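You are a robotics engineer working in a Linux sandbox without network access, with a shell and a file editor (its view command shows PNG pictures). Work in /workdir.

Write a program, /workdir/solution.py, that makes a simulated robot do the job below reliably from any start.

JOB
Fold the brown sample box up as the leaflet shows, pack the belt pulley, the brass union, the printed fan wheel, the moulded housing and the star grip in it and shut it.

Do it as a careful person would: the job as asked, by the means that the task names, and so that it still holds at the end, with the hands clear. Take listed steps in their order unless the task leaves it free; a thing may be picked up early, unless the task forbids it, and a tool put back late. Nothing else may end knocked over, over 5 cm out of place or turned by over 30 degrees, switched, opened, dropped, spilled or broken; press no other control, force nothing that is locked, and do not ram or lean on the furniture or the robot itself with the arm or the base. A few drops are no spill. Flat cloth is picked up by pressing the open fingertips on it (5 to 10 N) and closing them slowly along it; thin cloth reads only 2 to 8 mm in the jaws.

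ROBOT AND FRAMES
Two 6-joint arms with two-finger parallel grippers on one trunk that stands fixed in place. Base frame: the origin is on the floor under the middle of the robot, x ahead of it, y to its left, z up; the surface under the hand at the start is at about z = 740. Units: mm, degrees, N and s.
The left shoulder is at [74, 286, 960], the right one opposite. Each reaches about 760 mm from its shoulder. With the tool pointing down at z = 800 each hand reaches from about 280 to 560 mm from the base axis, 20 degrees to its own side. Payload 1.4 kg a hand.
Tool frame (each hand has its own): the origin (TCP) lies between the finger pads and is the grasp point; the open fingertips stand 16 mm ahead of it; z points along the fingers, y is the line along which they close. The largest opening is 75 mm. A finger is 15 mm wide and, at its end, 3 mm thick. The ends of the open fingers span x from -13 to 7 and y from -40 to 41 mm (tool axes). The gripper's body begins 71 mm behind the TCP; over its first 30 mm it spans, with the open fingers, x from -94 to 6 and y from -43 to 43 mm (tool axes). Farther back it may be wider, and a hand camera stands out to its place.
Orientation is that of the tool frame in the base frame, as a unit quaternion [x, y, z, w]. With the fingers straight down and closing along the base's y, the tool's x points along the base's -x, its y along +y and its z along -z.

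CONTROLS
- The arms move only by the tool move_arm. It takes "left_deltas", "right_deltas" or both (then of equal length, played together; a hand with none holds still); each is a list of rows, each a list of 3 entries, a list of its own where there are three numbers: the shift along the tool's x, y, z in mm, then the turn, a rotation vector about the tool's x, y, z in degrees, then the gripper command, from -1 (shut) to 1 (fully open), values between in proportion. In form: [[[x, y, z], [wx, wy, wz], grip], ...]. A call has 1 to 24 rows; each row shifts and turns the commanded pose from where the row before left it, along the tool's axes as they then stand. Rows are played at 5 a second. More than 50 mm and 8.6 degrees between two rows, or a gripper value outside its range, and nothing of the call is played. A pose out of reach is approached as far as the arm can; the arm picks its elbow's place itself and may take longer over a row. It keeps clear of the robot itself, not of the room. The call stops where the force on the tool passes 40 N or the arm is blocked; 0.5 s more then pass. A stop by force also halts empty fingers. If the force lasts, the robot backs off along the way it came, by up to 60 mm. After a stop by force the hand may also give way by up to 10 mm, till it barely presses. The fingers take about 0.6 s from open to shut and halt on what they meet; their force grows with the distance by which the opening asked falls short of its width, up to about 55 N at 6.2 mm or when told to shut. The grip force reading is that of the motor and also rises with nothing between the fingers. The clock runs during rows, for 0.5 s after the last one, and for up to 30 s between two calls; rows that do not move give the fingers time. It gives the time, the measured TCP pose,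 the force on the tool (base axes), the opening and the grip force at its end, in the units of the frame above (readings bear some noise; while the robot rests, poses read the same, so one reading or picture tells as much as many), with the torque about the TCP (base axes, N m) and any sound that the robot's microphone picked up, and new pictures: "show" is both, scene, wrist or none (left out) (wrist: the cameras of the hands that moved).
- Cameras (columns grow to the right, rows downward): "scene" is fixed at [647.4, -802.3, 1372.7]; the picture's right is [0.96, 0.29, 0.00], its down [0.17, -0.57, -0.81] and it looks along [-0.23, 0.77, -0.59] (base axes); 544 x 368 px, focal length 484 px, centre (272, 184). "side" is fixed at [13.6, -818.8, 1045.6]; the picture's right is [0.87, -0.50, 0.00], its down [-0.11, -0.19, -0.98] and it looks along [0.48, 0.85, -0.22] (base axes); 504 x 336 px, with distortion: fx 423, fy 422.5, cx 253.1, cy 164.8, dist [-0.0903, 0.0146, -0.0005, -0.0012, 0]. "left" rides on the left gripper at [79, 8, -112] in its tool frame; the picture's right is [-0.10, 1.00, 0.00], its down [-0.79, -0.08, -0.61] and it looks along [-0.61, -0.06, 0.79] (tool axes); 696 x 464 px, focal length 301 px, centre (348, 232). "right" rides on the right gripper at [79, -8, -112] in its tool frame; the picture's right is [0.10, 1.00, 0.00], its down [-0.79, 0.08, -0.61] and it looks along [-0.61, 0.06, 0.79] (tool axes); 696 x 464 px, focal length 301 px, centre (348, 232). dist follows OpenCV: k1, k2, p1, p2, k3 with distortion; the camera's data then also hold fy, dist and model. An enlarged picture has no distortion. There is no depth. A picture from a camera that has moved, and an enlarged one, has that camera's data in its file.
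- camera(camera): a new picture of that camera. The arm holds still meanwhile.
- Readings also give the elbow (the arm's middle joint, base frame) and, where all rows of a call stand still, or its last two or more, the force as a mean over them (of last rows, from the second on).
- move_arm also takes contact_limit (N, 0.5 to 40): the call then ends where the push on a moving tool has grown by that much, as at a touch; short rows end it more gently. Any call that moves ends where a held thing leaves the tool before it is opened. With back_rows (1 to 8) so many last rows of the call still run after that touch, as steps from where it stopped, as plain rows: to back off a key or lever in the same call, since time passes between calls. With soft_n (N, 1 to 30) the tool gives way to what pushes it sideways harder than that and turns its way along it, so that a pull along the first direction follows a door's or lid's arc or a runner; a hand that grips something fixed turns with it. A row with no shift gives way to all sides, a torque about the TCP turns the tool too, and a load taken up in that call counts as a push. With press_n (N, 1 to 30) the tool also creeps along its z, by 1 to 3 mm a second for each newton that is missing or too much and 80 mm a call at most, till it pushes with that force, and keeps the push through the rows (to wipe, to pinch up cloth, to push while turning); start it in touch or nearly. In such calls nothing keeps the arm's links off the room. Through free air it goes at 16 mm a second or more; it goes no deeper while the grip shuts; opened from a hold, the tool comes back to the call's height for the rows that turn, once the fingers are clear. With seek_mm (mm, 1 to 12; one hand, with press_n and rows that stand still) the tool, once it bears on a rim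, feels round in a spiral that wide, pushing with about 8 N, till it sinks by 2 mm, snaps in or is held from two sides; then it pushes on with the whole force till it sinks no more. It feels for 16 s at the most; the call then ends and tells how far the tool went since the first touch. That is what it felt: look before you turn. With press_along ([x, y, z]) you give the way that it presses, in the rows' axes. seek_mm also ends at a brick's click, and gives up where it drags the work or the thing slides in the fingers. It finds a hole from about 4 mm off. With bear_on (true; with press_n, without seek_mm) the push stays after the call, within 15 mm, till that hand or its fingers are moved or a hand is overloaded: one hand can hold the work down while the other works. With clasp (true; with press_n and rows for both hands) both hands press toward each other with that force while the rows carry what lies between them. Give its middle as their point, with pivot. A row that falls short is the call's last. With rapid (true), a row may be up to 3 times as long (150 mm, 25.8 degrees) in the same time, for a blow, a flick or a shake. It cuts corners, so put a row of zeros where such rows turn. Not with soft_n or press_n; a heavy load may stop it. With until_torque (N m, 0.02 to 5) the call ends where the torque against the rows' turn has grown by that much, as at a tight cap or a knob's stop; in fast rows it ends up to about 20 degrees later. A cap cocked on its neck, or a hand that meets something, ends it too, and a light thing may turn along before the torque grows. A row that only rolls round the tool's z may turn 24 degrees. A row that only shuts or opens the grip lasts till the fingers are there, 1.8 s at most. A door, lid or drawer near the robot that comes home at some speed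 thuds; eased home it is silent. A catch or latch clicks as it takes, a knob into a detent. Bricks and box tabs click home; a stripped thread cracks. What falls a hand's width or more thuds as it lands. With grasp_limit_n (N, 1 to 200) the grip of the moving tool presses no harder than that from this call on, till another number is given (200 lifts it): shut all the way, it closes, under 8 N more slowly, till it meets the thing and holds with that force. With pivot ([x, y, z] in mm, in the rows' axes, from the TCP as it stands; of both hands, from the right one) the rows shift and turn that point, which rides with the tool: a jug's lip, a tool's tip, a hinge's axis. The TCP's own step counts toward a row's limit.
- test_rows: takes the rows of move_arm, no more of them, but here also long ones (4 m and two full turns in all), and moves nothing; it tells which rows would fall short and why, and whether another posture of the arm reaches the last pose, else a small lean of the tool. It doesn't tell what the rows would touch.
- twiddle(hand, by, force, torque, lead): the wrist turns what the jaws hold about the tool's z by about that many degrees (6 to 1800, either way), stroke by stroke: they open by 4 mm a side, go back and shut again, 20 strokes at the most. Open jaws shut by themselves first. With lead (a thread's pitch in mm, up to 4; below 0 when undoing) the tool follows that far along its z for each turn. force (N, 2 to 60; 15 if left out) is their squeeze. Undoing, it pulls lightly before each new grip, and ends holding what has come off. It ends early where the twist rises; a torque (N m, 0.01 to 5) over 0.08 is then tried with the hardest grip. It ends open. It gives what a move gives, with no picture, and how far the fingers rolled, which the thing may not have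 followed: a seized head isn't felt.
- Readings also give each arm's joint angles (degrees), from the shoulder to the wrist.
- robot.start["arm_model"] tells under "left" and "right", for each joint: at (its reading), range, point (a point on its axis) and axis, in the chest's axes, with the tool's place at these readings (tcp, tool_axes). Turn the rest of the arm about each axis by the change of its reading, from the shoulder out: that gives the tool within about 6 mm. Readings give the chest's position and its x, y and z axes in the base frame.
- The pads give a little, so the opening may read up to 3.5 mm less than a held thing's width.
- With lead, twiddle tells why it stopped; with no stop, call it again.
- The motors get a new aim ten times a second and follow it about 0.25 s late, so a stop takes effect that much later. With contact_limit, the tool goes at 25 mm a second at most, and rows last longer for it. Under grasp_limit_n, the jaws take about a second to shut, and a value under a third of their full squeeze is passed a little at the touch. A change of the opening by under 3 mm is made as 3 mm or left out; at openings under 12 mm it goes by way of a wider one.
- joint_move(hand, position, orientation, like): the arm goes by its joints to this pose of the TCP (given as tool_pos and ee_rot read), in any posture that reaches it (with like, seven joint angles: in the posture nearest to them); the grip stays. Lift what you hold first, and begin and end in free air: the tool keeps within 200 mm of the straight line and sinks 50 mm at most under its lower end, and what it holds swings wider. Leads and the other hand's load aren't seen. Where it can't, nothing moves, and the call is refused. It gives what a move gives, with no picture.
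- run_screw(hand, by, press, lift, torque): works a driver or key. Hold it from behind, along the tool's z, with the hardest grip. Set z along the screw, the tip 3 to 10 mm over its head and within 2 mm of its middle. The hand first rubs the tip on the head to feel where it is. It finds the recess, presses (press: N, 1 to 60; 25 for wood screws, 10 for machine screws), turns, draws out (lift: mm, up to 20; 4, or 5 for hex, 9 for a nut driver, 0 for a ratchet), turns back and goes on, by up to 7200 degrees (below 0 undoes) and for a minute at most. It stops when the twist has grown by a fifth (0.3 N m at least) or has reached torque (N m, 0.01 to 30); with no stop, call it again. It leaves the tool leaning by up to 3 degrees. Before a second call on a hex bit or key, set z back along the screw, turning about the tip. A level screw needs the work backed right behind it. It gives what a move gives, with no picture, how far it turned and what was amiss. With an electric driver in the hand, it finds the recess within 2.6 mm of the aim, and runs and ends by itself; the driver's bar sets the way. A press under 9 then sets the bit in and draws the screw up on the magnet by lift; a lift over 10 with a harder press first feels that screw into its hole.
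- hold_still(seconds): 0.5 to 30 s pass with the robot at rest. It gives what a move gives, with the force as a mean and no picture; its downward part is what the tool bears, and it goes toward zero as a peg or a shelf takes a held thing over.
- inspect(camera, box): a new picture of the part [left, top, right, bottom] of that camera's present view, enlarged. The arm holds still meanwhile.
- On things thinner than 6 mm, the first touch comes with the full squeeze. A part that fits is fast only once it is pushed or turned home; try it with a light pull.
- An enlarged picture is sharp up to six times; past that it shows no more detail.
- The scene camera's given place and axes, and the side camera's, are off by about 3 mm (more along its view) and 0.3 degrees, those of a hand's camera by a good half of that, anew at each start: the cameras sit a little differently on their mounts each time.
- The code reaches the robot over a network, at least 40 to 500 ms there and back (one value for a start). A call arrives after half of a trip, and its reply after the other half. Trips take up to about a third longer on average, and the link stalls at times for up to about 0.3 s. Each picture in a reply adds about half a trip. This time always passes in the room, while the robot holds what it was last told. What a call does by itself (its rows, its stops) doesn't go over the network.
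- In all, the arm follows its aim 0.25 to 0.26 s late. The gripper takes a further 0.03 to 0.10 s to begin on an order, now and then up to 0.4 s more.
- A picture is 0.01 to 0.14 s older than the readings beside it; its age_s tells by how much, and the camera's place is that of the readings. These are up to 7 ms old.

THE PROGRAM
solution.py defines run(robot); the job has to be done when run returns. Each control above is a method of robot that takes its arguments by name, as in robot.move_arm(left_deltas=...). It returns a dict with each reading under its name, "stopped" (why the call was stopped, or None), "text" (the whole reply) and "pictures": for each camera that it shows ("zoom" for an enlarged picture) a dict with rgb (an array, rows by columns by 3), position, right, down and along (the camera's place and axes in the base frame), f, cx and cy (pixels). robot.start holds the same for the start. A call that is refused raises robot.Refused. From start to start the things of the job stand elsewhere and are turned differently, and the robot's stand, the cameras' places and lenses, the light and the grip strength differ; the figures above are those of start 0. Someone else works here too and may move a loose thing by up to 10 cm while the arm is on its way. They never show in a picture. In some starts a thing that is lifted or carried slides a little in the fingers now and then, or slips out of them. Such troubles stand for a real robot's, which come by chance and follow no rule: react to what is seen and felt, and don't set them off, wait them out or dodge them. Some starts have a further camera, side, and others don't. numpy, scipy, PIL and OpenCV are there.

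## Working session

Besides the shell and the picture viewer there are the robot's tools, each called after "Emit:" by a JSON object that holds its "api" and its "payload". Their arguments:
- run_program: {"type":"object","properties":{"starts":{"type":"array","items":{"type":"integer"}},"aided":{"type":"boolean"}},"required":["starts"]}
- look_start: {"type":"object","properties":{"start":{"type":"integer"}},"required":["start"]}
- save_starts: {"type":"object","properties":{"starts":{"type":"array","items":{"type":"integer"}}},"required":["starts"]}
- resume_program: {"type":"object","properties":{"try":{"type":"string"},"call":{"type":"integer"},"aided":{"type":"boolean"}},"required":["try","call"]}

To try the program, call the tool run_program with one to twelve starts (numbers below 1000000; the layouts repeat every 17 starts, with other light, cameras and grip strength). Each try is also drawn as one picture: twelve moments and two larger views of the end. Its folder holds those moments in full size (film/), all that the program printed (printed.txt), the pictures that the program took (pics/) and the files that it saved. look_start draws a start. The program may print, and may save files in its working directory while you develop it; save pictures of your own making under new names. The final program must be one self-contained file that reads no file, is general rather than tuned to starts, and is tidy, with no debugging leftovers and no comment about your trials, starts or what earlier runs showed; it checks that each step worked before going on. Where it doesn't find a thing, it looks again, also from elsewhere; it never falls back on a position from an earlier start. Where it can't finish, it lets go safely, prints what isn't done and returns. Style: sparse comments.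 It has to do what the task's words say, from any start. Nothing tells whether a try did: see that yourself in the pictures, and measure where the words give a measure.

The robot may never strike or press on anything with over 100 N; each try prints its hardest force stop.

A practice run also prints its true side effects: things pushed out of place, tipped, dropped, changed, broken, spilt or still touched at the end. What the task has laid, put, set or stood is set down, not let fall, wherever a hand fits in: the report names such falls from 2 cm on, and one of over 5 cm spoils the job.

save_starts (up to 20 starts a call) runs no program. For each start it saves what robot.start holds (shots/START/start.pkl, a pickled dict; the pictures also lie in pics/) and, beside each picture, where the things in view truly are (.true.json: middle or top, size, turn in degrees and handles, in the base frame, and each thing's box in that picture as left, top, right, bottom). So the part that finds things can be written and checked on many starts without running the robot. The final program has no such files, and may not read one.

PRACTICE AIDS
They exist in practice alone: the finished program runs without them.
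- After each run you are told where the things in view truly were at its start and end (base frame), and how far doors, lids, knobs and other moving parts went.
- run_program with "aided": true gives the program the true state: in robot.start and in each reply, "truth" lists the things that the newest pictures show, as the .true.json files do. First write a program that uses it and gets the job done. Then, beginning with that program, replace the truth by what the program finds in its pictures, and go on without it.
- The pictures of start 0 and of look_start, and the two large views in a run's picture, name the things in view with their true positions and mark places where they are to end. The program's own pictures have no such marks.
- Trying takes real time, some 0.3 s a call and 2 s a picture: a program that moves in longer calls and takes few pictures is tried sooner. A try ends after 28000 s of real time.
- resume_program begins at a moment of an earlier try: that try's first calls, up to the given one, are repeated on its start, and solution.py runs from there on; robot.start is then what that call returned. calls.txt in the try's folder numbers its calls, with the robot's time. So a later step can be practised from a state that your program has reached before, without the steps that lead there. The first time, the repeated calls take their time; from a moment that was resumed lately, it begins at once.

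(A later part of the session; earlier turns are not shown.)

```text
truly, parts that move: brown sample box left side turns from 90 (shut) to 0 (open) degrees: 0 at the start, -0.1 to 136.1 on the way, 89.4 at the end; brown sample box left front ear turns from 90 (shut) to 0 (open) degrees: -0 at the start, -3.4 to 116.7 on the way, 89.6 at the end; brown sample box left back ear turns from 90 (shut) to 0 (open) degrees: 0 at the start, -3.4 to 172 on the way, 89.4 at the end; brown sample box right front ear turns from 90 (shut) to 0 (open) degrees: -0 at the start, -3.6 to 113.4 on the way, 89.6 at the end; brown sample box front wall turns from 90 (shut) to 0 (open) degrees: -0 at the start, -0.1 to 90.7 on the way, 89.4 at the end; brown sample box right side turns from 90 (shut) to 0 (open) degrees: 0 at the start, -0.1 to 136.5 on the way, 90.1 at the end; brown sample box back wall turns from 90 (shut) to 0 (open) degrees: -0 at the start, -0.7 to 39.1 on the way, 27.9 at the end; brown sample box wall top turns from 90 (shut) to 0 (open) degrees: -0 at the start, -0 to 97.3 on the way, 85.2 at the end

start 3403: the program ran to its end; ended at 756 s after 260 calls; force stops 0; side effects: none; picture: runs/090_start3403/film.png
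truly, at the start (base frame, mm): brown sample box middle [409.0, 54.0, 741.0], turned -108.0 degrees; belt pulley middle [294.0, 273.0, 748.0], turned -103.0 degrees; brown sample box inside top [411.0, 53.0, 743.0], turned -108.0 degrees; brass union middle [395.0, 282.0, 749.0], turned 0.0 degrees; printed fan wheel middle [253.0, -198.0, 749.0], turned -80.0 degrees; moulded housing middle [362.0, -197.0, 748.0], turned 54.0 degrees; star grip middle [304.0, -349.0, 749.0], turned -100.0 degrees; brown sample box inner wall middle [273.0, 97.0, 741.0], turned to 0.0 degrees (shut 90.0, open 0.0); brown sample box wall top middle [297.0, 89.0, 741.0], turned to -0.0 degrees (shut 90.0, open 0.0); brown sample box left front ear middle [354.0, 191.0, 741.0], turned to -0.0 degrees (shut 90.0, open 0.0); brown sample box front wall middle [322.0, 81.0, 741.0], turned to -0.0 degrees (shut 90.0, open 0.0); brown sample box left side middle [444.0, 163.0, 741.0], turned to 0.0 degrees (shut 90.0, open 0.0); brown sample box right side middle [375.0, -55.0, 741.0], turned to 0.0 degrees (shut 90.0, open 0.0); brown sample box right front ear middle [285.0, -26.0, 741.0], turned to -0.0 degrees (shut 90.0, open 0.0); brown sample box right back ear middle [462.0, -82.0, 741.0], turned to 0.0 degrees (shut 90.0, open 0.0); brown sample box left back ear middle [531.0, 135.0, 741.0], turned to 0.0 degrees (shut 90.0, open 0.0)
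truly, at the end (base frame, mm): brown sample box middle [349.0, -1.0, 741.0], turned -91.0 degrees; belt pulley middle [327.0, 40.0, 751.0], turned 121.0 degrees; brown sample box inside top [351.0, -1.0, 743.0], turned -91.0 degrees; brass union middle [380.0, 20.0, 752.0], turned -91.0 degrees; printed fan wheel middle [379.0, -27.0, 752.0], turned 64.0 degrees; moulded housing middle [337.0, -2.0, 751.0], turned 89.0 degrees; star grip middle [323.0, -51.0, 752.0], turned 105.0 degrees; brown sample box left lid wing middle [356.0, 82.0, 767.0], turned to 103.2 degrees (shut 90.0, open 0.0); brown sample box left side middle [351.0, 90.0, 764.0], turned to 90.1 degrees (shut 90.0, open 0.0); brown sample box right lid wing middle [353.0, -86.0, 767.0], turned to 99.0 degrees (shut 90.0, open 0.0); brown sample box right side middle [348.0, -93.0, 764.0], turned to 90.7 degrees (shut 90.0, open 0.0); brown sample box left back ear middle [416.0, 64.0, 764.0], turned to 89.4 degrees (shut 90.0, open 0.0); brown sample box right back ear middle [414.0, -68.0, 764.0], turned to 89.4 degrees (shut 90.0, open 0.0); brown sample box lid middle [356.0, -1.0, 783.0], turned to 95.4 degrees (shut 90.0, open 0.0); brown sample box left front ear middle [284.0, 63.0, 764.0], turned to 89.6 degrees (shut 90.0, open 0.0); brown sample box right front ear middle [282.0, -63.0, 764.0], turned to 89.6 degrees (shut 90.0, open 0.0)
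truly, parts that move: brown sample box inner wall turns from 90 (shut) to 0 (open) degrees: 0 at the start, 0 to 110 on the way, 94.4 at the end; brown sample box wall top turns from 90 (shut) to 0 (open) degrees: -0 at the start, -0 to 97 on the way, 84.6 at the end; brown sample box left front ear turns from 90 (shut) to 0 (open) degrees: -0 at the start, -2.7 to 117.7 on the way, 89.6 at the end; brown sample box front wall turns from 90 (shut) to 0 (open) degrees: -0 at the start, -0.2 to 90.7 on the way, 89.4 at the end; brown sample box left side turns from 90 (shut) to 0 (open) degrees: 0 at the start, -0.1 to 135.8 on the way, 90.1 at the end; brown sample box right side turns from 90 (shut) to 0 (open) degrees: 0 at the start, -0.1 to 136.1 on the way, 90.7 at the end; brown sample box right front ear turns from 90 (shut) to 0 (open) degrees: -0 at the start, -3.3 to 112.4 on the way, 89.6 at the end; brown sample box right back ear turns from 90 (shut) to 0 (open) degrees: 0 at the start, -3.3 to 171.8 on the way, 89.4 at the end

start 3404: the program ran to its end; ended at 736 s after 245 calls; force stops 0; side effects: none; picture: runs/090_start3404/film.png
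truly, at the start (base frame, mm): brown sample box middle [415.0, -12.0, 741.0], turned -87.0 degrees; belt pulley middle [312.0, 252.0, 748.0], turned -93.0 degrees; brown sample box inside top [417.0, -12.0, 743.0], turned -87.0 degrees; brass union middle [420.0, 229.0, 749.0], turned -16.0 degrees; printed fan wheel middle [243.0, -194.0, 749.0], turned -96.0 degrees; moulded housing middle [393.0, -239.0, 748.0], turned 61.0 degrees; star grip middle [308.0, -313.0, 749.0], turned -71.0 degrees; brown sample box right front ear middle [328.0, -132.0, 741.0], turned to -0.0 degrees (shut 90.0, open 0.0); brown sample box left front ear middle [314.0, 96.0, 741.0], turned to -0.0 degrees (shut 90.0, open 0.0); brown sample box inner wall middle [272.0, -21.0, 741.0], turned to 0.0 degrees (shut 90.0, open 0.0); brown sample box wall top middle [298.0, -20.0, 741.0], turned to -0.0 degrees (shut 90.0, open 0.0); brown sample box front wall middle [324.0, -18.0, 741.0], turned to -0.0 degrees (shut 90.0, open 0.0); brown sample box right side middle [422.0, -126.0, 741.0], turned to 0.0 degrees (shut 90.0, open 0.0); brown sample box left side middle [408.0, 102.0, 741.0], turned to 0.0 degrees (shut 90.0, open 0.0); brown sample box right back ear middle [513.0, -121.0, 741.0], turned to 0.0 degrees (shut 90.0, open 0.0); brown sample box left back ear middle [499.0, 107.0, 741.0], turned to 0.0 degrees (shut 90.0, open 0.0)
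truly, at the end (base frame, mm): brown sample box middle [332.0, 3.0, 741.0], turned -88.0 degrees; brown sample box inside top [334.0, 3.0, 743.0], turned -88.0 degrees; brass union middle [361.0, 30.0, 752.0], turned -88.0 degrees; moulded housing middle [317.0, 1.0, 751.0], turned 93.0 degrees; star grip middle [307.0, -48.0, 752.0], turned 110.0 degrees; brown sample box right lid wing middle [340.0, -82.0, 767.0], turned to 97.9 degrees (shut 90.0, open 0.0); brown sample box left lid wing middle [334.0, 86.0, 767.0], turned to 103.2 degrees (shut 90.0, open 0.0); brown sample box right side middle [336.0, -89.0, 764.0], turned to 90.3 degrees (shut 90.0, open 0.0); brown sample box left side middle [329.0, 94.0, 764.0], turned to 90.5 degrees (shut 90.0, open 0.0); brown sample box left back ear middle [396.0, 71.0, 764.0], turned to 89.4 degrees (shut 90.0, open 0.0); brown sample box right back ear middle [401.0, -61.0, 764.0], turned to 89.4 degrees (shut 90.0, open 0.0); brown sample box lid middle [339.0, 3.0, 783.0], turned to 95.2 degrees (shut 90.0, open 0.0); brown sample box right front ear middle [269.0, -63.0, 764.0], turned to 89.6 degrees (shut 90.0, open 0.0); brown sample box left front ear middle [264.0, 63.0, 764.0], turned to 89.6 degrees (shut 90.0, open 0.0); brown sample box back wall middle [402.0, 5.0, 764.0], turned to 87.4 degrees (shut 90.0, open 0.0); brown sample box wall top middle [266.0, 0.0, 787.0], turned to 85.2 degrees (shut 90.0, open 0.0)
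truly, parts that move: brown sample box right front ear turns from 90 (shut) to 0 (open) degrees: -0 at the start, -3.1 to 112.9 on the way, 89.6 at the end; brown sample box left front ear turns from 90 (shut) to 0 (open) degrees: -0 at the start, -4.4 to 114.9 on the way, 89.6 at the end; brown sample box inner wall turns from 90 (shut) to 0 (open) degrees: 0 at the start, 0 to 109.2 on the way, 93.9 at the end; brown sample box wall top turns from 90 (shut) to 0 (open) degrees: -0 at the start, -0 to 95 on the way, 85.2 at the end; brown sample box front wall turns from 90 (shut) to 0 (open) degrees: -0 at the start, -0.1 to 90.7 on the way, 89.4 at the end; brown sample box right side turns from 90 (shut) to 0 (open) degrees: 0 at the start, -0.1 to 136 on the way, 90.3 at the end; brown sample box left side turns from 90 (shut) to 0 (open) degrees: 0 at the start, -0.1 to 137 on the way, 90.5 at the end; brown sample box right back ear turns from 90 (shut) to 0 (open) degrees: 0 at the start, -3 to 172 on the way, 89.4 at the end

start 3405: the program ran to its end; ended at 858 s after 280 calls; force stops 0; side effects: none; picture: runs/090_start3405/film.png
truly, at the start (base frame, mm): brown sample box middle [279.0, 120.0, 741.0], turned -80.0 degrees; belt pulley middle [248.0, 306.0, 748.0], turned -101.0 degrees; brown sample box inside top [280.0, 120.0, 743.0], turned -80.0 degrees; brass union middle [384.0, 323.0, 749.0], turned 8.0 degrees; printed fan wheel middle [255.0, -187.0, 749.0], turned -70.0 degrees; moulded housing middle [353.0, -193.0, 748.0], turned 71.0 degrees; star grip middle [307.0, -301.0, 749.0], turned -94.0 degrees; brown sample box right side middle [298.0, 7.0, 741.0], turned to 0.0 degrees (shut 90.0, open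 0.0); brown sample box right front ear middle [205.0, -9.0, 741.0], turned to -0.0 degrees (shut 90.0, open 0.0); brown sample box right back ear middle [388.0, 23.0, 741.0], turned to 0.0 degrees (shut 90.0, open 0.0); brown sample box back wall middle [369.0, 136.0, 741.0], turned to -0.0 degrees (shut 90.0, open 0.0); brown sample box left side middle [259.0, 232.0, 741.0], turned to 0.0 degrees (shut 90.0, open 0.0); brown sample box left back ear middle [349.0, 248.0, 741.0], turned to 0.0 degrees (shut 90.0, open 0.0); brown sample box front wall middle [188.0, 104.0, 741.0], turned to -0.0 degrees (shut 90.0, open 0.0); brown sample box wall top middle [163.0, 100.0, 741.0], turned to -0.0 degrees (shut 90.0, open 0.0); brown sample box left front ear middle [166.0, 216.0, 741.0], turned to -0.0 degrees (shut 90.0, open 0.0)
truly, at the end (base frame, mm): brown sample box middle [360.0, 3.0, 741.0], turned -89.0 degrees; belt pulley middle [389.0, 32.0, 751.0], turned 114.0 degrees; moulded housing middle [392.0, -24.0, 751.0], turned 91.0 degrees; star grip middle [335.0, -48.0, 752.0], turned 117.0 degrees; brown sample box right lid wing middle [367.0, -81.0, 766.0], turned to 98.4 degrees (shut 90.0, open 0.0); brown sample box right side middle [362.0, -88.0, 764.0], turned to 90.6 degrees (shut 90.0, open 0.0); brown sample box left lid wing middle [363.0, 86.0, 767.0], turned to 103.2 degrees (shut 90.0, open 0.0); brown sample box left side middle [358.0, 95.0, 764.0], turned to 89.8 degrees (shut 90.0, open 0.0); brown sample box right back ear middle [428.0, -61.0, 764.0], turned to 89.4 degrees (shut 90.0, open 0.0); brown sample box left back ear middle [424.0, 71.0, 764.0], turned to 89.4 degrees (shut 90.0, open 0.0); brown sample box lid middle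 [367.0, 3.0, 783.0], turned to 95.5 degrees (shut 90.0, open 0.0); brown sample box right front ear middle [296.0, -61.0, 764.0], turned to 89.6 degrees (shut 90.0, open 0.0); brown sample box left front ear middle [293.0, 64.0, 764.0], turned to 89.6 degrees (shut 90.0, open 0.0); brown sample box back wall middle [430.0, 5.0, 764.0], turned to 87.4 degrees (shut 90.0, open 0.0); brown sample box wall top middle [294.0, 1.0, 787.0], turned to 83.8 degrees (shut 90.0, open 0.0); brown sample box lid flap middle [302.0, 2.0, 762.0], turned to 84.1 degrees (shut 90.0, open 0.0)
truly, parts that move: brown sample box right side turns from 90 (shut) to 0 (open) degrees: 0 at the start, -0.1 to 135.2 on the way, 90.6 at the end; brown sample box right front ear turns from 90 (shut) to 0 (open) degrees: -0 at the start, -1.8 to 113 on the way, 89.6 at the end; brown sample box right back ear turns from 90 (shut) to 0 (open) degrees: 0 at the start, -1.7 to 171.6 on the way, 89.4 at the end; brown sample box back wall turns from 90 (shut) to 0 (open) degrees: -0 at the start, -0.7 to 87.4 on the way, 87.4 at the end; brown sample box left side turns from 90 (shut) to 0 (open) degrees: 0 at the start, -0.1 to 135.7 on the way, 89.8 at the end; brown sample box left back ear turns from 90 (shut) to 0 (open) degrees: 0 at the start, -2.6 to 172 on the way, 89.4 at the end; brown sample box front wall turns from 90 (shut) to 0 (open) degrees: -0 at the start, -0.1 to 90.7 on the way, 89.4 at the end; brown sample box wall top turns from 90 (shut) to 0 (open) degrees: -0 at the start, -0 to 96.8 on the way, 83.8 at the end

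start 3406: the program ran to its end; ended at 895 s after 258 calls; force stops 0; side effects: none; picture: runs/090_start3406/film.png
truly, at the start (base frame, mm): brown sample box middle [473.0, 77.0, 741.0], turned -85.0 degrees; belt pulley middle [316.0, 365.0, 748.0], turned -71.0 degrees; brown sample box inside top [475.0, 78.0, 743.0], turned -85.0 degrees; brass union middle [428.0, 376.0, 749.0], turned 1.0 degrees; printed fan wheel middle [335.0, -113.0, 749.0], turned -101.0 degrees; moulded housing middle [439.0, -145.0, 748.0], turned 111.0 degrees; star grip middle [401.0, -229.0, 749.0], turned -103.0 degrees; brown sample box left front ear middle [368.0, 182.0, 741.0], turned to -0.0 degrees (shut 90.0, open 0.0); brown sample box right front ear middle [390.0, -45.0, 741.0], turned to -0.0 degrees (shut 90.0, open 0.0); brown sample box left side middle [462.0, 191.0, 741.0], turned to 0.0 degrees (shut 90.0, open 0.0); brown sample box wall top middle [356.0, 66.0, 741.0], turned to -0.0 degrees (shut 90.0, open 0.0); brown sample box inner wall middle [331.0, 64.0, 741.0], turned to 0.0 degrees (shut 90.0, open 0.0); brown sample box front wall middle [382.0, 69.0, 741.0], turned to -0.0 degrees (shut 90.0, open 0.0); brown sample box right side middle [484.0, -36.0, 741.0], turned to 0.0 degrees (shut 90.0, open 0.0); brown sample box left back ear middle [553.0, 199.0, 741.0], turned to 0.0 degrees (shut 90.0, open 0.0); brown sample box back wall middle [564.0, 86.0, 741.0], turned to -0.0 degrees (shut 90.0, open 0.0)
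truly, at the end (base frame, mm): brown sample box middle [333.0, -3.0, 741.0], turned -89.0 degrees; belt pulley middle [306.0, 43.0, 751.0], turned 142.0 degrees; brown sample box inside top [335.0, -3.0, 743.0], turned -89.0 degrees; brass union middle [364.0, 25.0, 752.0], turned -89.0 degrees; printed fan wheel middle [313.0, -53.0, 752.0], turned 11.0 degrees; moulded housing middle [322.0, -3.0, 751.0], turned -88.0 degrees; star grip middle [368.0, -25.0, 752.0], turned 73.0 degrees; brown sample box left lid wing middle [336.0, 80.0, 767.0], turned to 103.3 degrees (shut 90.0, open 0.0); brown sample box right lid wing middle [340.0, -87.0, 767.0], turned to 99.5 degrees (shut 90.0, open 0.0); brown sample box left side middle [331.0, 88.0, 764.0], turned to 90.6 degrees (shut 90.0, open 0.0); brown sample box right side middle [335.0, -94.0, 764.0], turned to 90.7 degrees (shut 90.0, open 0.0); brown sample box right back ear middle [401.0, -67.0, 764.0], turned to 89.4 degrees (shut 90.0, open 0.0); brown sample box left back ear middle [398.0, 64.0, 764.0], turned to 89.4 degrees (shut 90.0, open 0.0); brown sample box lid middle [340.0, -3.0, 784.0], turned to 95.1 degrees (shut 90.0, open 0.0); brown sample box left front ear middle [266.0, 58.0, 764.0], turned to 89.6 degrees (shut 90.0, open 0.0); brown sample box right front ear middle [269.0, -67.0, 764.0], turned to 89.6 degrees (shut 90.0, open 0.0)
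truly, parts that move: brown sample box left front ear turns from 90 (shut) to 0 (open) degrees: -0 at the start, -3.5 to 113.9 on the way, 89.6 at the end; brown sample box right front ear turns from 90 (shut) to 0 (open) degrees: -0 at the start, -3.4 to 113.4 on the way, 89.6 at the end; brown sample box left side turns from 90 (shut) to 0 (open) degrees: 0 at the start, -0.1 to 136.2 on the way, 90.6 at the end; brown sample box wall top turns from 90 (shut) to 0 (open) degrees: -0 at the start, -0 to 97.5 on the way, 86.3 at the end; brown sample box inner wall turns from 90 (shut) to 0 (open) degrees: 0 at the start, 0 to 108.3 on the way, 92.8 at the end; brown sample box front wall turns from 90 (shut) to 0 (open) degrees: -0 at the start, -0.1 to 90.7 on the way, 89.4 at the end; brown sample box right side turns from 90 (shut) to 0 (open) degrees: 0 at the start, 0 to 136.1 on the way, 90.7 at the end; brown sample box left back ear turns from 90 (shut) to 0 (open) degrees: 0 at the start, -3.5 to 171.9 on the way, 89.4 at the end

start 3407: the program ran to its end; ended at 715 s after 248 calls; force stops 0; side effects: none; picture: runs/090_start3407/film.png
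truly, at the start (base frame, mm): brown sample box middle [347.0, -33.0, 741.0], turned -110.0 degrees; belt pulley middle [299.0, 173.0, 748.0], turned -94.0 degrees; brown sample box inside top [348.0, -34.0, 743.0], turned -110.0 degrees; brass union middle [406.0, 222.0, 749.0], turned 9.0 degrees; printed fan wheel middle [250.0, -296.0, 749.0], turned -75.0 degrees; moulded housing middle [396.0, -290.0, 748.0], turned 62.0 degrees; star grip middle [314.0, -336.0, 749.0], turned -97.0 degrees; brown sample box left front ear middle [296.0, 106.0, 741.0], turned to -0.0 degrees (shut 90.0, open 0.0); brown sample box right back ear middle [394.0, -172.0, 741.0], turned to 0.0 degrees (shut 90.0, open 0.0); brown sample box left side middle [385.0, 74.0, 741.0], turned to 0.0 degrees (shut 90.0, open 0.0); brown sample box front wall middle [260.0, -2.0, 741.0], turned to -0.0 degrees (shut 90.0, open 0.0); brown sample box right side middle [308.0, -141.0, 741.0], turned to 0.0 degrees (shut 90.0, open 0.0); brown sample box wall top middle [236.0, 6.0, 741.0], turned to -0.0 degrees (shut 90.0, open 0.0); brown sample box right lid wing middle [482.0, -193.0, 741.0], turned to 0.0 degrees (shut 90.0, open 0.0); brown sample box inner wall middle [212.0, 15.0, 741.0], turned to 0.0 degrees (shut 90.0, open 0.0); brown sample box left back ear middle [471.0, 43.0, 741.0], turned to 0.0 degrees (shut 90.0, open 0.0)
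truly, at the end (base frame, mm): brown sample box middle [336.0, 6.0, 741.0], turned -89.0 degrees; belt pulley middle [312.0, 49.0, 751.0], turned 162.0 degrees; brown sample box inside top [338.0, 6.0, 743.0], turned -89.0 degrees; brass union middle [367.0, 31.0, 752.0], turned -151.0 degrees; printed fan wheel middle [310.0, -46.0, 752.0], turned 76.0 degrees; moulded housing middle [320.0, 5.0, 751.0], turned 91.0 degrees; star grip middle [363.0, -25.0, 752.0], turned 71.0 degrees; brown sample box right lid wing middle [342.0, -79.0, 766.0], turned to 99.3 degrees (shut 90.0, open 0.0); brown sample box right side middle [337.0, -86.0, 764.0], turned to 90.1 degrees (shut 90.0, open 0.0); brown sample box left lid wing middle [340.0, 89.0, 767.0], turned to 103.2 degrees (shut 90.0, open 0.0); brown sample box left side middle [335.0, 97.0, 764.0], turned to 90.4 degrees (shut 90.0, open 0.0); brown sample box right back ear middle [403.0, -60.0, 764.0], turned to 89.4 degrees (shut 90.0, open 0.0); brown sample box left back ear middle [401.0, 72.0, 764.0], turned to 89.4 degrees (shut 90.0, open 0.0); brown sample box lid middle [343.0, 6.0, 783.0], turned to 95.5 degrees (shut 90.0, open 0.0); brown sample box right front ear middle [271.0, -58.0, 764.0], turned to 89.6 degrees (shut 90.0, open 0.0); brown sample box left front ear middle [269.0, 67.0, 764.0], turned to 89.6 degrees (shut 90.0, open 0.0)
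truly, parts that move: brown sample box left front ear turns from 90 (shut) to 0 (open) degrees: -0 at the start, -4 to 117.8 on the way, 89.6 at the end; brown sample box right back ear turns from 90 (shut) to 0 (open) degrees: 0 at the start, -1.5 to 171.3 on the way, 89.4 at the end; brown sample box left side turns from 90 (shut) to 0 (open) degrees: 0 at the start, -0.1 to 136.5 on the way, 90.4 at the end; brown sample box front wall turns from 90 (shut) to 0 (open) degrees: -0 at the start, -0.1 to 90.7 on the way, 89.4 at the end; brown sample box right side turns from 90 (shut) to 0 (open) degrees: 0 at the start, -0.1 to 135.1 on the way, 90.1 at the end; brown sample box wall top turns from 90 (shut) to 0 (open) degrees: -0 at the start, -0 to 97.5 on the way, 86.5 at the end; brown sample box right lid wing turns from 90 (shut) to 0 (open) degrees: 0 at the start, 0 to 172 on the way, 99.3 at the end; brown sample box inner wall turns from 90 (shut) to 0 (open) degrees: 0 at the start, 0 to 108.9 on the way, 92.6 at the end

start 3408: the program ran to its end; ended at 779 s after 254 calls; force stops 0; side effects: none; picture: runs/090_start3408/film.png
truly, at the start (base frame, mm): brown sample box middle [392.0, -5.0, 741.0], turned -97.0 degrees; belt pulley middle [305.0, 289.0, 748.0], turned -92.0 degrees; brown sample box inside top [394.0, -6.0, 743.0], turned -97.0 degrees; brass union middle [390.0, 301.0, 749.0], turned -5.0 degrees; printed fan wheel middle [242.0, -178.0, 749.0], turned -111.0 degrees; moulded housing middle [408.0, -207.0, 748.0], turned 101.0 degrees; star grip middle [349.0, -298.0, 749.0], turned -94.0 degrees; brown sample box left front ear middle [313.0, 120.0, 741.0], turned to -0.0 degrees (shut 90.0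, open 0.0); brown sample box right front ear middle [284.0, -107.0, 741.0], turned to -0.0 degrees (shut 90.0, open 0.0); brown sample box right side middle [378.0, -119.0, 741.0], turned to 0.0 degrees (shut 90.0, open 0.0); brown sample box left side middle [407.0, 108.0, 741.0], turned to 0.0 degrees (shut 90.0, open 0.0); brown sample box front wall middle [301.0, 6.0, 741.0], turned to -0.0 degrees (shut 90.0, open 0.0); brown sample box wall top middle [276.0, 9.0, 741.0], turned to -0.0 degrees (shut 90.0, open 0.0); brown sample box inner wall middle [250.0, 13.0, 741.0], turned to 0.0 degrees (shut 90.0, open 0.0); brown sample box right back ear middle [468.0, -130.0, 741.0], turned to 0.0 degrees (shut 90.0, open 0.0); brown sample box left back ear middle [497.0, 96.0, 741.0], turned to 0.0 degrees (shut 90.0, open 0.0)
truly, at the end (base frame, mm): brown sample box middle [351.0, 11.0, 741.0], turned -88.0 degrees; brown sample box inside top [353.0, 11.0, 743.0], turned -88.0 degrees; brass union middle [381.0, 35.0, 752.0], turned -88.0 degrees; printed fan wheel middle [326.0, -31.0, 752.0], turned -42.0 degrees; moulded housing middle [337.0, 8.0, 751.0], turned -88.0 degrees; star grip middle [381.0, -10.0, 752.0], turned 75.0 degrees; brown sample box left lid wing middle [353.0, 94.0, 767.0], turned to 103.2 degrees (shut 90.0, open 0.0); brown sample box left side middle [348.0, 102.0, 764.0], turned to 90.4 degrees (shut 90.0, open 0.0); brown sample box right lid wing middle [360.0, -73.0, 766.0], turned to 99.0 degrees (shut 90.0, open 0.0); brown sample box right side middle [355.0, -80.0, 764.0], turned to 90.6 degrees (shut 90.0, open 0.0); brown sample box left back ear middle [415.0, 79.0, 764.0], turned to 89.4 degrees (shut 90.0, open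 0.0); brown sample box right back ear middle [420.0, -53.0, 764.0], turned to 89.4 degrees (shut 90.0, open 0.0); brown sample box lid middle [358.0, 11.0, 783.0], turned to 95.5 degrees (shut 90.0, open 0.0); brown sample box left front ear middle [283.0, 71.0, 764.0], turned to 89.6 degrees (shut 90.0, open 0.0); brown sample box right front ear middle [288.0, -54.0, 764.0], turned to 89.6 degrees (shut 90.0, open 0.0); brown sample box back wall middle [422.0, 13.0, 764.0], turned to 87.4 degrees (shut 90.0, open 0.0)
truly, parts that move: brown sample box left front ear turns from 90 (shut) to 0 (open) degrees: -0 at the start, -2.6 to 118 on the way, 89.6 at the end; brown sample box right front ear turns from 90 (shut) to 0 (open) degrees: -0 at the start, -1.5 to 112.6 on the way, 89.6 at the end; brown sample box right side turns from 90 (shut) to 0 (open) degrees: 0 at the start, -0.1 to 135.1 on the way, 90.6 at the end; brown sample box left side turns from 90 (shut) to 0 (open) degrees: 0 at the start, -0.1 to 135.7 on the way, 90.4 at the end; brown sample box front wall turns from 90 (shut) to 0 (open) degrees: -0 at the start, -0.1 to 90.7 on the way, 89.4 at the end; brown sample box wall top turns from 90 (shut) to 0 (open) degrees: -0 at the start, -0 to 96.7 on the way, 83.9 at the end; brown sample box inner wall turns from 90 (shut) to 0 (open) degrees: 0 at the start, 0 to 109.1 on the way, 95.2 at the end; brown sample box right back ear turns from 90 (shut) to 0 (open) degrees: 0 at the start, -1.5 to 170.8 on the way, 89.4 at the end

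start 3409: the program ran to its end; ended at 810 s after 257 calls; force stops 0; side effects: none; picture: runs/090_start3409/film.png
truly, at the start (base frame, mm): brown sample box middle [443.0, -13.0, 741.0], turned -117.0 degrees; belt pulley middle [338.0, 215.0, 748.0], turned -118.0 degrees; brown sample box inside top [444.0, -14.0, 743.0], turned -117.0 degrees; brass union middle [473.0, 261.0, 749.0], turned 2.0 degrees; printed fan wheel middle [318.0, -198.0, 749.0], turned -75.0 degrees; moulded housing middle [461.0, -244.0, 748.0], turned 85.0 degrees; star grip middle [395.0, -344.0, 749.0], turned -124.0 degrees; brown sample box inner wall middle [315.0, 51.0, 741.0], turned to 0.0 degrees (shut 90.0, open 0.0); brown sample box wall top middle [338.0, 40.0, 741.0], turned to -0.0 degrees (shut 90.0, open 0.0); brown sample box front wall middle [361.0, 28.0, 741.0], turned to -0.0 degrees (shut 90.0, open 0.0); brown sample box left front ear middle [410.0, 131.0, 741.0], turned to -0.0 degrees (shut 90.0, open 0.0); brown sample box right side middle [392.0, -115.0, 741.0], turned to 0.0 degrees (shut 90.0, open 0.0); brown sample box right front ear middle [307.0, -73.0, 741.0], turned to -0.0 degrees (shut 90.0, open 0.0); brown sample box right back ear middle [473.0, -156.0, 741.0], turned to 0.0 degrees (shut 90.0, open 0.0); brown sample box left side middle [494.0, 89.0, 741.0], turned to 0.0 degrees (shut 90.0, open 0.0); brown sample box right lid wing middle [558.0, -187.0, 741.0], turned to 0.0 degrees (shut 90.0, open 0.0)
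truly, at the end (base frame, mm): brown sample box middle [346.0, 6.0, 741.0], turned -91.0 degrees; belt pulley middle [321.0, 52.0, 751.0], turned 121.0 degrees; brown sample box inside top [348.0, 6.0, 743.0], turned -91.0 degrees; brass union middle [377.0, 31.0, 752.0], turned -30.0 degrees; printed fan wheel middle [320.0, -40.0, 752.0], turned 3.0 degrees; moulded housing middle [377.0, -23.0, 751.0], turned -91.0 degrees; star grip middle [336.0, 6.0, 752.0], turned 34.0 degrees; brown sample box right lid wing middle [351.0, -79.0, 767.0], turned to 98.8 degrees (shut 90.0, open 0.0); brown sample box left lid wing middle [352.0, 89.0, 767.0], turned to 103.3 degrees (shut 90.0, open 0.0); brown sample box right side middle [345.0, -85.0, 764.0], turned to 90.8 degrees (shut 90.0, open 0.0); brown sample box left side middle [347.0, 97.0, 764.0], turned to 90.2 degrees (shut 90.0, open 0.0); brown sample box right back ear middle [412.0, -61.0, 764.0], turned to 89.4 degrees (shut 90.0, open 0.0); brown sample box left back ear middle [413.0, 71.0, 764.0], turned to 89.4 degrees (shut 90.0, open 0.0); brown sample box lid middle [353.0, 6.0, 783.0], turned to 95.4 degrees (shut 90.0, open 0.0); brown sample box left front ear middle [281.0, 69.0, 764.0], turned to 89.6 degrees (shut 90.0, open 0.0); brown sample box right front ear middle [280.0, -56.0, 764.0], turned to 89.6 degrees (shut 90.0, open 0.0)
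truly, parts that move: brown sample box inner wall turns from 90 (shut) to 0 (open) degrees: 0 at the start, 0 to 110 on the way, 94.3 at the end; brown sample box wall top turns from 90 (shut) to 0 (open) degrees: -0 at the start, -0 to 97.1 on the way, 84.8 at the end; brown sample box front wall turns from 90 (shut) to 0 (open) degrees: -0 at the start, -0.1 to 90.7 on the way, 89.4 at the end; brown sample box left front ear turns from 90 (shut) to 0 (open) degrees: -0 at the start, -1.4 to 119.4 on the way, 89.6 at the end; brown sample box right side turns from 90 (shut) to 0 (open) degrees: 0 at the start, 0 to 136.2 on the way, 90.8 at the end; brown sample box right front ear turns from 90 (shut) to 0 (open) degrees: -0 at the start, -3.4 to 113.1 on the way, 89.6 at the end; brown sample box right back ear turns from 90 (shut) to 0 (open) degrees: 0 at the start, -3.4 to 171.9 on the way, 89.4 at the end; brown sample box left side turns from 90 (shut) to 0 (open) degrees: 0 at the start, -0.1 to 134.9 on the way, 90.2 at the end

start 3410: the program ran to its end; ended at 862 s after 269 calls; force stops 0; side effects: none; picture: runs/090_start3410/film.png
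truly, at the start (base frame, mm): brown sample box middle [326.0, 14.0, 741.0], turned -117.0 degrees; belt pulley middle [267.0, 270.0, 748.0], turned -84.0 degrees; brown sample box inside top [328.0, 13.0, 743.0], turned -117.0 degrees; brass union middle [421.0, 280.0, 749.0], turned -29.0 degrees; printed fan wheel middle [274.0, -223.0, 749.0], turned -80.0 degrees; moulded housing middle [348.0, -210.0, 748.0], turned 78.0 degrees; star grip middle [343.0, -292.0, 749.0], turned -113.0 degrees; brown sample box right side middle [274.0, -88.0, 741.0], turned to 0.0 degrees (shut 90.0, open 0.0); brown sample box right back ear middle [355.0, -129.0, 741.0], turned to 0.0 degrees (shut 90.0, open 0.0); brown sample box front wall middle [245.0, 56.0, 741.0], turned to -0.0 degrees (shut 90.0, open 0.0); brown sample box wall top middle [222.0, 68.0, 741.0], turned to -0.0 degrees (shut 90.0, open 0.0); brown sample box inner wall middle [199.0, 80.0, 741.0], turned to 0.0 degrees (shut 90.0, open 0.0); brown sample box right front ear middle [190.0, -44.0, 741.0], turned to -0.0 degrees (shut 90.0, open 0.0); brown sample box left front ear middle [295.0, 158.0, 741.0], turned to -0.0 degrees (shut 90.0, open 0.0); brown sample box right lid wing middle [439.0, -162.0, 741.0], turned to 0.0 degrees (shut 90.0, open 0.0); brown sample box back wall middle [408.0, -29.0, 741.0], turned to -0.0 degrees (shut 90.0, open 0.0)
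truly, at the end (base frame, mm): brown sample box middle [317.0, 2.0, 741.0], turned -89.0 degrees; belt pulley middle [294.0, 48.0, 751.0], turned 144.0 degrees; brown sample box inside top [319.0, 2.0, 743.0], turned -89.0 degrees; brass union middle [346.0, 32.0, 752.0], turned 152.0 degrees; printed fan wheel middle [295.0, -48.0, 752.0], turned 92.0 degrees; moulded housing middle [307.0, -3.0, 751.0], turned -89.0 degrees; star grip middle [349.0, -26.0, 752.0], turned 72.0 degrees; brown sample box left lid wing middle [320.0, 85.0, 767.0], turned to 103.3 degrees (shut 90.0, open 0.0); brown sample box right lid wing middle [323.0, -83.0, 767.0], turned to 98.7 degrees (shut 90.0, open 0.0); brown sample box left side middle [315.0, 93.0, 764.0], turned to 90.5 degrees (shut 90.0, open 0.0); brown sample box right side middle [319.0, -90.0, 764.0], turned to 90.7 degrees (shut 90.0, open 0.0); brown sample box right back ear middle [384.0, -63.0, 764.0], turned to 89.4 degrees (shut 90.0, open 0.0); brown sample box left back ear middle [382.0, 69.0, 764.0], turned to 89.4 degrees (shut 90.0, open 0.0); brown sample box lid middle [324.0, 2.0, 784.0], turned to 95.2 degrees (shut 90.0, open 0.0); brown sample box left front ear middle [250.0, 63.0, 764.0], turned to 89.6 degrees (shut 90.0, open 0.0); brown sample box right front ear middle [252.0, -62.0, 764.0], turned to 89.6 degrees (shut 90.0, open 0.0)
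truly, parts that move: brown sample box right side turns from 90 (shut) to 0 (open) degrees: 0 at the start, -0.1 to 136 on the way, 90.7 at the end; brown sample box right back ear turns from 90 (shut) to 0 (open) degrees: 0 at the start, -3.1 to 172 on the way, 89.4 at the end; brown sample box front wall turns from 90 (shut) to 0 (open) degrees: -0 at the start, -0.1 to 90.7 on the way, 89.4 at the end; brown sample box wall top turns from 90 (shut) to 0 (open) degrees: -0 at the start, -0 to 97.1 on the way, 87.2 at the end; brown sample box inner wall turns from 90 (shut) to 0 (open) degrees: 0 at the start, 0 to 109.3 on the way, 92.1 at the end; brown sample box right front ear turns from 90 (shut) to 0 (open) degrees: -0 at the start, -3.1 to 113.6 on the way, 89.6 at the end; brown sample box left front ear turns from 90 (shut) to 0 (open) degrees: -0 at the start, -4.6 to 114.1 on the way, 89.6 at the end; brown sample box right lid wing turns from 90 (shut) to 0 (open) degrees: 0 at the start, 0 to 172 on the way, 98.7 at the end

start 3411: the program ran to its end; ended at 869 s after 257 calls; force stops 0; side effects: none; picture: runs/090_start3411/film.png
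truly, at the start (base frame, mm): brown sample box middle [469.0, -31.0, 741.0], turned -125.0 degrees; belt pulley middle [357.0, 247.0, 748.0], turned -105.0 degrees; brown sample box inside top [470.0, -32.0, 743.0], turned -125.0 degrees; brass union middle [495.0, 242.0, 749.0], turned 10.0 degrees; printed fan wheel middle [347.0, -205.0, 749.0], turned -81.0 degrees; moulded housing middle [489.0, -260.0, 748.0], turned 79.0 degrees; star grip middle [414.0, -308.0, 749.0], turned -80.0 degrees; brown sample box inner wall middle [351.0, 50.0, 741.0], turned to 0.0 degrees (shut 90.0, open 0.0); brown sample box wall top middle [372.0, 36.0, 741.0], turned to -0.0 degrees (shut 90.0, open 0.0); brown sample box front wall middle [393.0, 21.0, 741.0], turned to -0.0 degrees (shut 90.0, open 0.0); brown sample box left front ear middle [455.0, 116.0, 741.0], turned to -0.0 degrees (shut 90.0, open 0.0); brown sample box right front ear middle [326.0, -72.0, 741.0], turned to -0.0 degrees (shut 90.0, open 0.0); brown sample box left side middle [533.0, 63.0, 741.0], turned to 0.0 degrees (shut 90.0, open 0.0); brown sample box right side middle [404.0, -125.0, 741.0], turned to 0.0 degrees (shut 90.0, open 0.0); brown sample box back wall middle [544.0, -83.0, 741.0], turned to -0.0 degrees (shut 90.0, open 0.0); brown sample box left back ear middle [608.0, 11.0, 741.0], turned to 0.0 degrees (shut 90.0, open 0.0)
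truly, at the end (base frame, mm): brown sample box middle [360.0, -4.0, 741.0], turned -91.0 degrees; belt pulley middle [336.0, 42.0, 751.0], turned 125.0 degrees; brown sample box inside top [362.0, -4.0, 743.0], turned -91.0 degrees; brass union middle [390.0, 21.0, 752.0], turned -151.0 degrees; printed fan wheel middle [335.0, -54.0, 752.0], turned 4.0 degrees; moulded housing middle [345.0, -12.0, 751.0], turned -91.0 degrees; star grip middle [388.0, -36.0, 752.0], turned 74.0 degrees; brown sample box right lid wing middle [364.0, -89.0, 766.0], turned to 99.2 degrees (shut 90.0, open 0.0); brown sample box right side middle [359.0, -96.0, 764.0], turned to 90.5 degrees (shut 90.0, open 0.0); brown sample box left lid wing middle [367.0, 79.0, 767.0], turned to 103.2 degrees (shut 90.0, open 0.0); brown sample box left side middle [362.0, 87.0, 764.0], turned to 90.7 degrees (shut 90.0, open 0.0); brown sample box right back ear middle [425.0, -71.0, 764.0], turned to 89.4 degrees (shut 90.0, open 0.0); brown sample box left back ear middle [428.0, 60.0, 764.0], turned to 89.4 degrees (shut 90.0, open 0.0); brown sample box lid middle [367.0, -5.0, 783.0], turned to 95.5 degrees (shut 90.0, open 0.0); brown sample box right front ear middle [293.0, -66.0, 764.0], turned to 89.6 degrees (shut 90.0, open 0.0); brown sample box left front ear middle [296.0, 59.0, 764.0], turned to 89.6 degrees (shut 90.0, open 0.0)
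truly, parts that move: brown sample box inner wall turns from 90 (shut) to 0 (open) degrees: 0 at the start, 0 to 109.3 on the way, 93.4 at the end; brown sample box wall top turns from 90 (shut) to 0 (open) degrees: -0 at the start, -0 to 96.6 on the way, 85.7 at the end; brown sample box front wall turns from 90 (shut) to 0 (open) degrees: -0 at the start, -0.1 to 90.7 on the way, 89.4 at the end; brown sample box left front ear turns from 90 (shut) to 0 (open) degrees: -0 at the start, -1.9 to 116.3 on the way, 89.6 at the end; brown sample box right front ear turns from 90 (shut) to 0 (open) degrees: -0 at the start, -2.5 to 112.9 on the way, 89.6 at the end; brown sample box left side turns from 90 (shut) to 0 (open) degrees: 0 at the start, -0.1 to 135.3 on the way, 90.7 at the end; brown sample box right side turns from 90 (shut) to 0 (open) degrees: 0 at the start, -0.1 to 135.7 on the way, 90.5 at the end; brown sample box back wall turns from 90 (shut) to 0 (open) degrees: -0 at the start, -0.7 to 39.6 on the way, 28.6 at the end
```

```bash
cd /workdir && dev/sum 090 130 8
```

```text
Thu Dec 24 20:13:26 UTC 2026
== 090_start3400 # shut 238 754 | 263 seen 89 90 | dB 0 -3 -0 0 | (29.5) 95.5
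STOP 123 stopped in row 5 (left hand): the held thing left the tool; the commanded pose is now the measured one
  refold front 538 91 89.3
== 090_start3401 # shut 240 735 | 265 seen 87 91 | dB -6 1 0 0 | (28.1) 94.5
== 090_start3402 # shut 323 876 | 347 seen 87 92 | dB 6 -3 -0 0 | (27.9) 94.0
STOP 23 stopped in row 4 (left hand): the held thing left the tool; the commanded pose is now the measured one
23 slipped | 99 276 28 | F -1 -0 0 w 0 | dB 4 -4 0 0 |
  refold left wing 2655 48 45.3
FAILED 209 the card has sprung back ['check']
217 recovered 321 -5 -0 90 85 94 36 2 64 90 84 88 44 90 85 89 77 | dB 6 -1 0 0 |
STOP 250 stopped in row 3 (right hand): the held thing left the tool; the commanded pose is now the measured one
STOP 279 stopped in row 9 (right hand): the force on the tool passed its limit at 40 N (the readings are from after the stop); the
FAILED 279 the arm was stopped ['pack', 'fetch', 'pick', 'go']
== 090_start3403 # shut 237 685 | 260 seen 88 90 | dB 4 -1 -0 0 | (27.8) 95.4
  refold front 524 91 89.3
== 090_start3404 # shut 220 660 | 245 seen 89 92 | dB -4 4 1 0 | (28.2) 95.2
== 090_start3405 # shut 254 780 | 280 seen 86 93 | dB 20 2 -0 0 | (28.1) 95.5
CLASH 239 table left 10
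CLASH 242 table left 9
CLASH 243 table left 9
== 090_start3406 # shut 235 812 | 258 seen 89 90 | dB -7 -1 -1 0 | (28.6) 95.1
  refold top 494 85 88.5
== 090_start3407 # shut 223 641 | 248 seen 96 92 | dB -13 10 1 0 | (28.1) 95.5
== 090_start3408 # shut 229 703 | 254 seen 87 92 | dB 14 3 -0 0 | (27.6) 95.5
  refold tuck 489 69 65.1
== 090_start3409 # shut 232 731 | 257 seen 88 91 | dB 6 2 -0 0 | (29.0) 95.4
== 090_start3410 # shut 246 786 | 269 seen 88 90 | dB -12 3 -0 0 | (28.3) 95.2
FAILED 113 the card is not between the fingers ['roll_front', 'holds_card', 'check']
121 recovered 407 3 -1 19 -0 3 0 0 -0 64 48 72 1 72 58 75 0 | dB -11 3 -0 0 |
== 090_start3411 # shut 231 782 | 257 seen 89 90 | dB 12 -2 -1 0 | (28.6) 95.5
```

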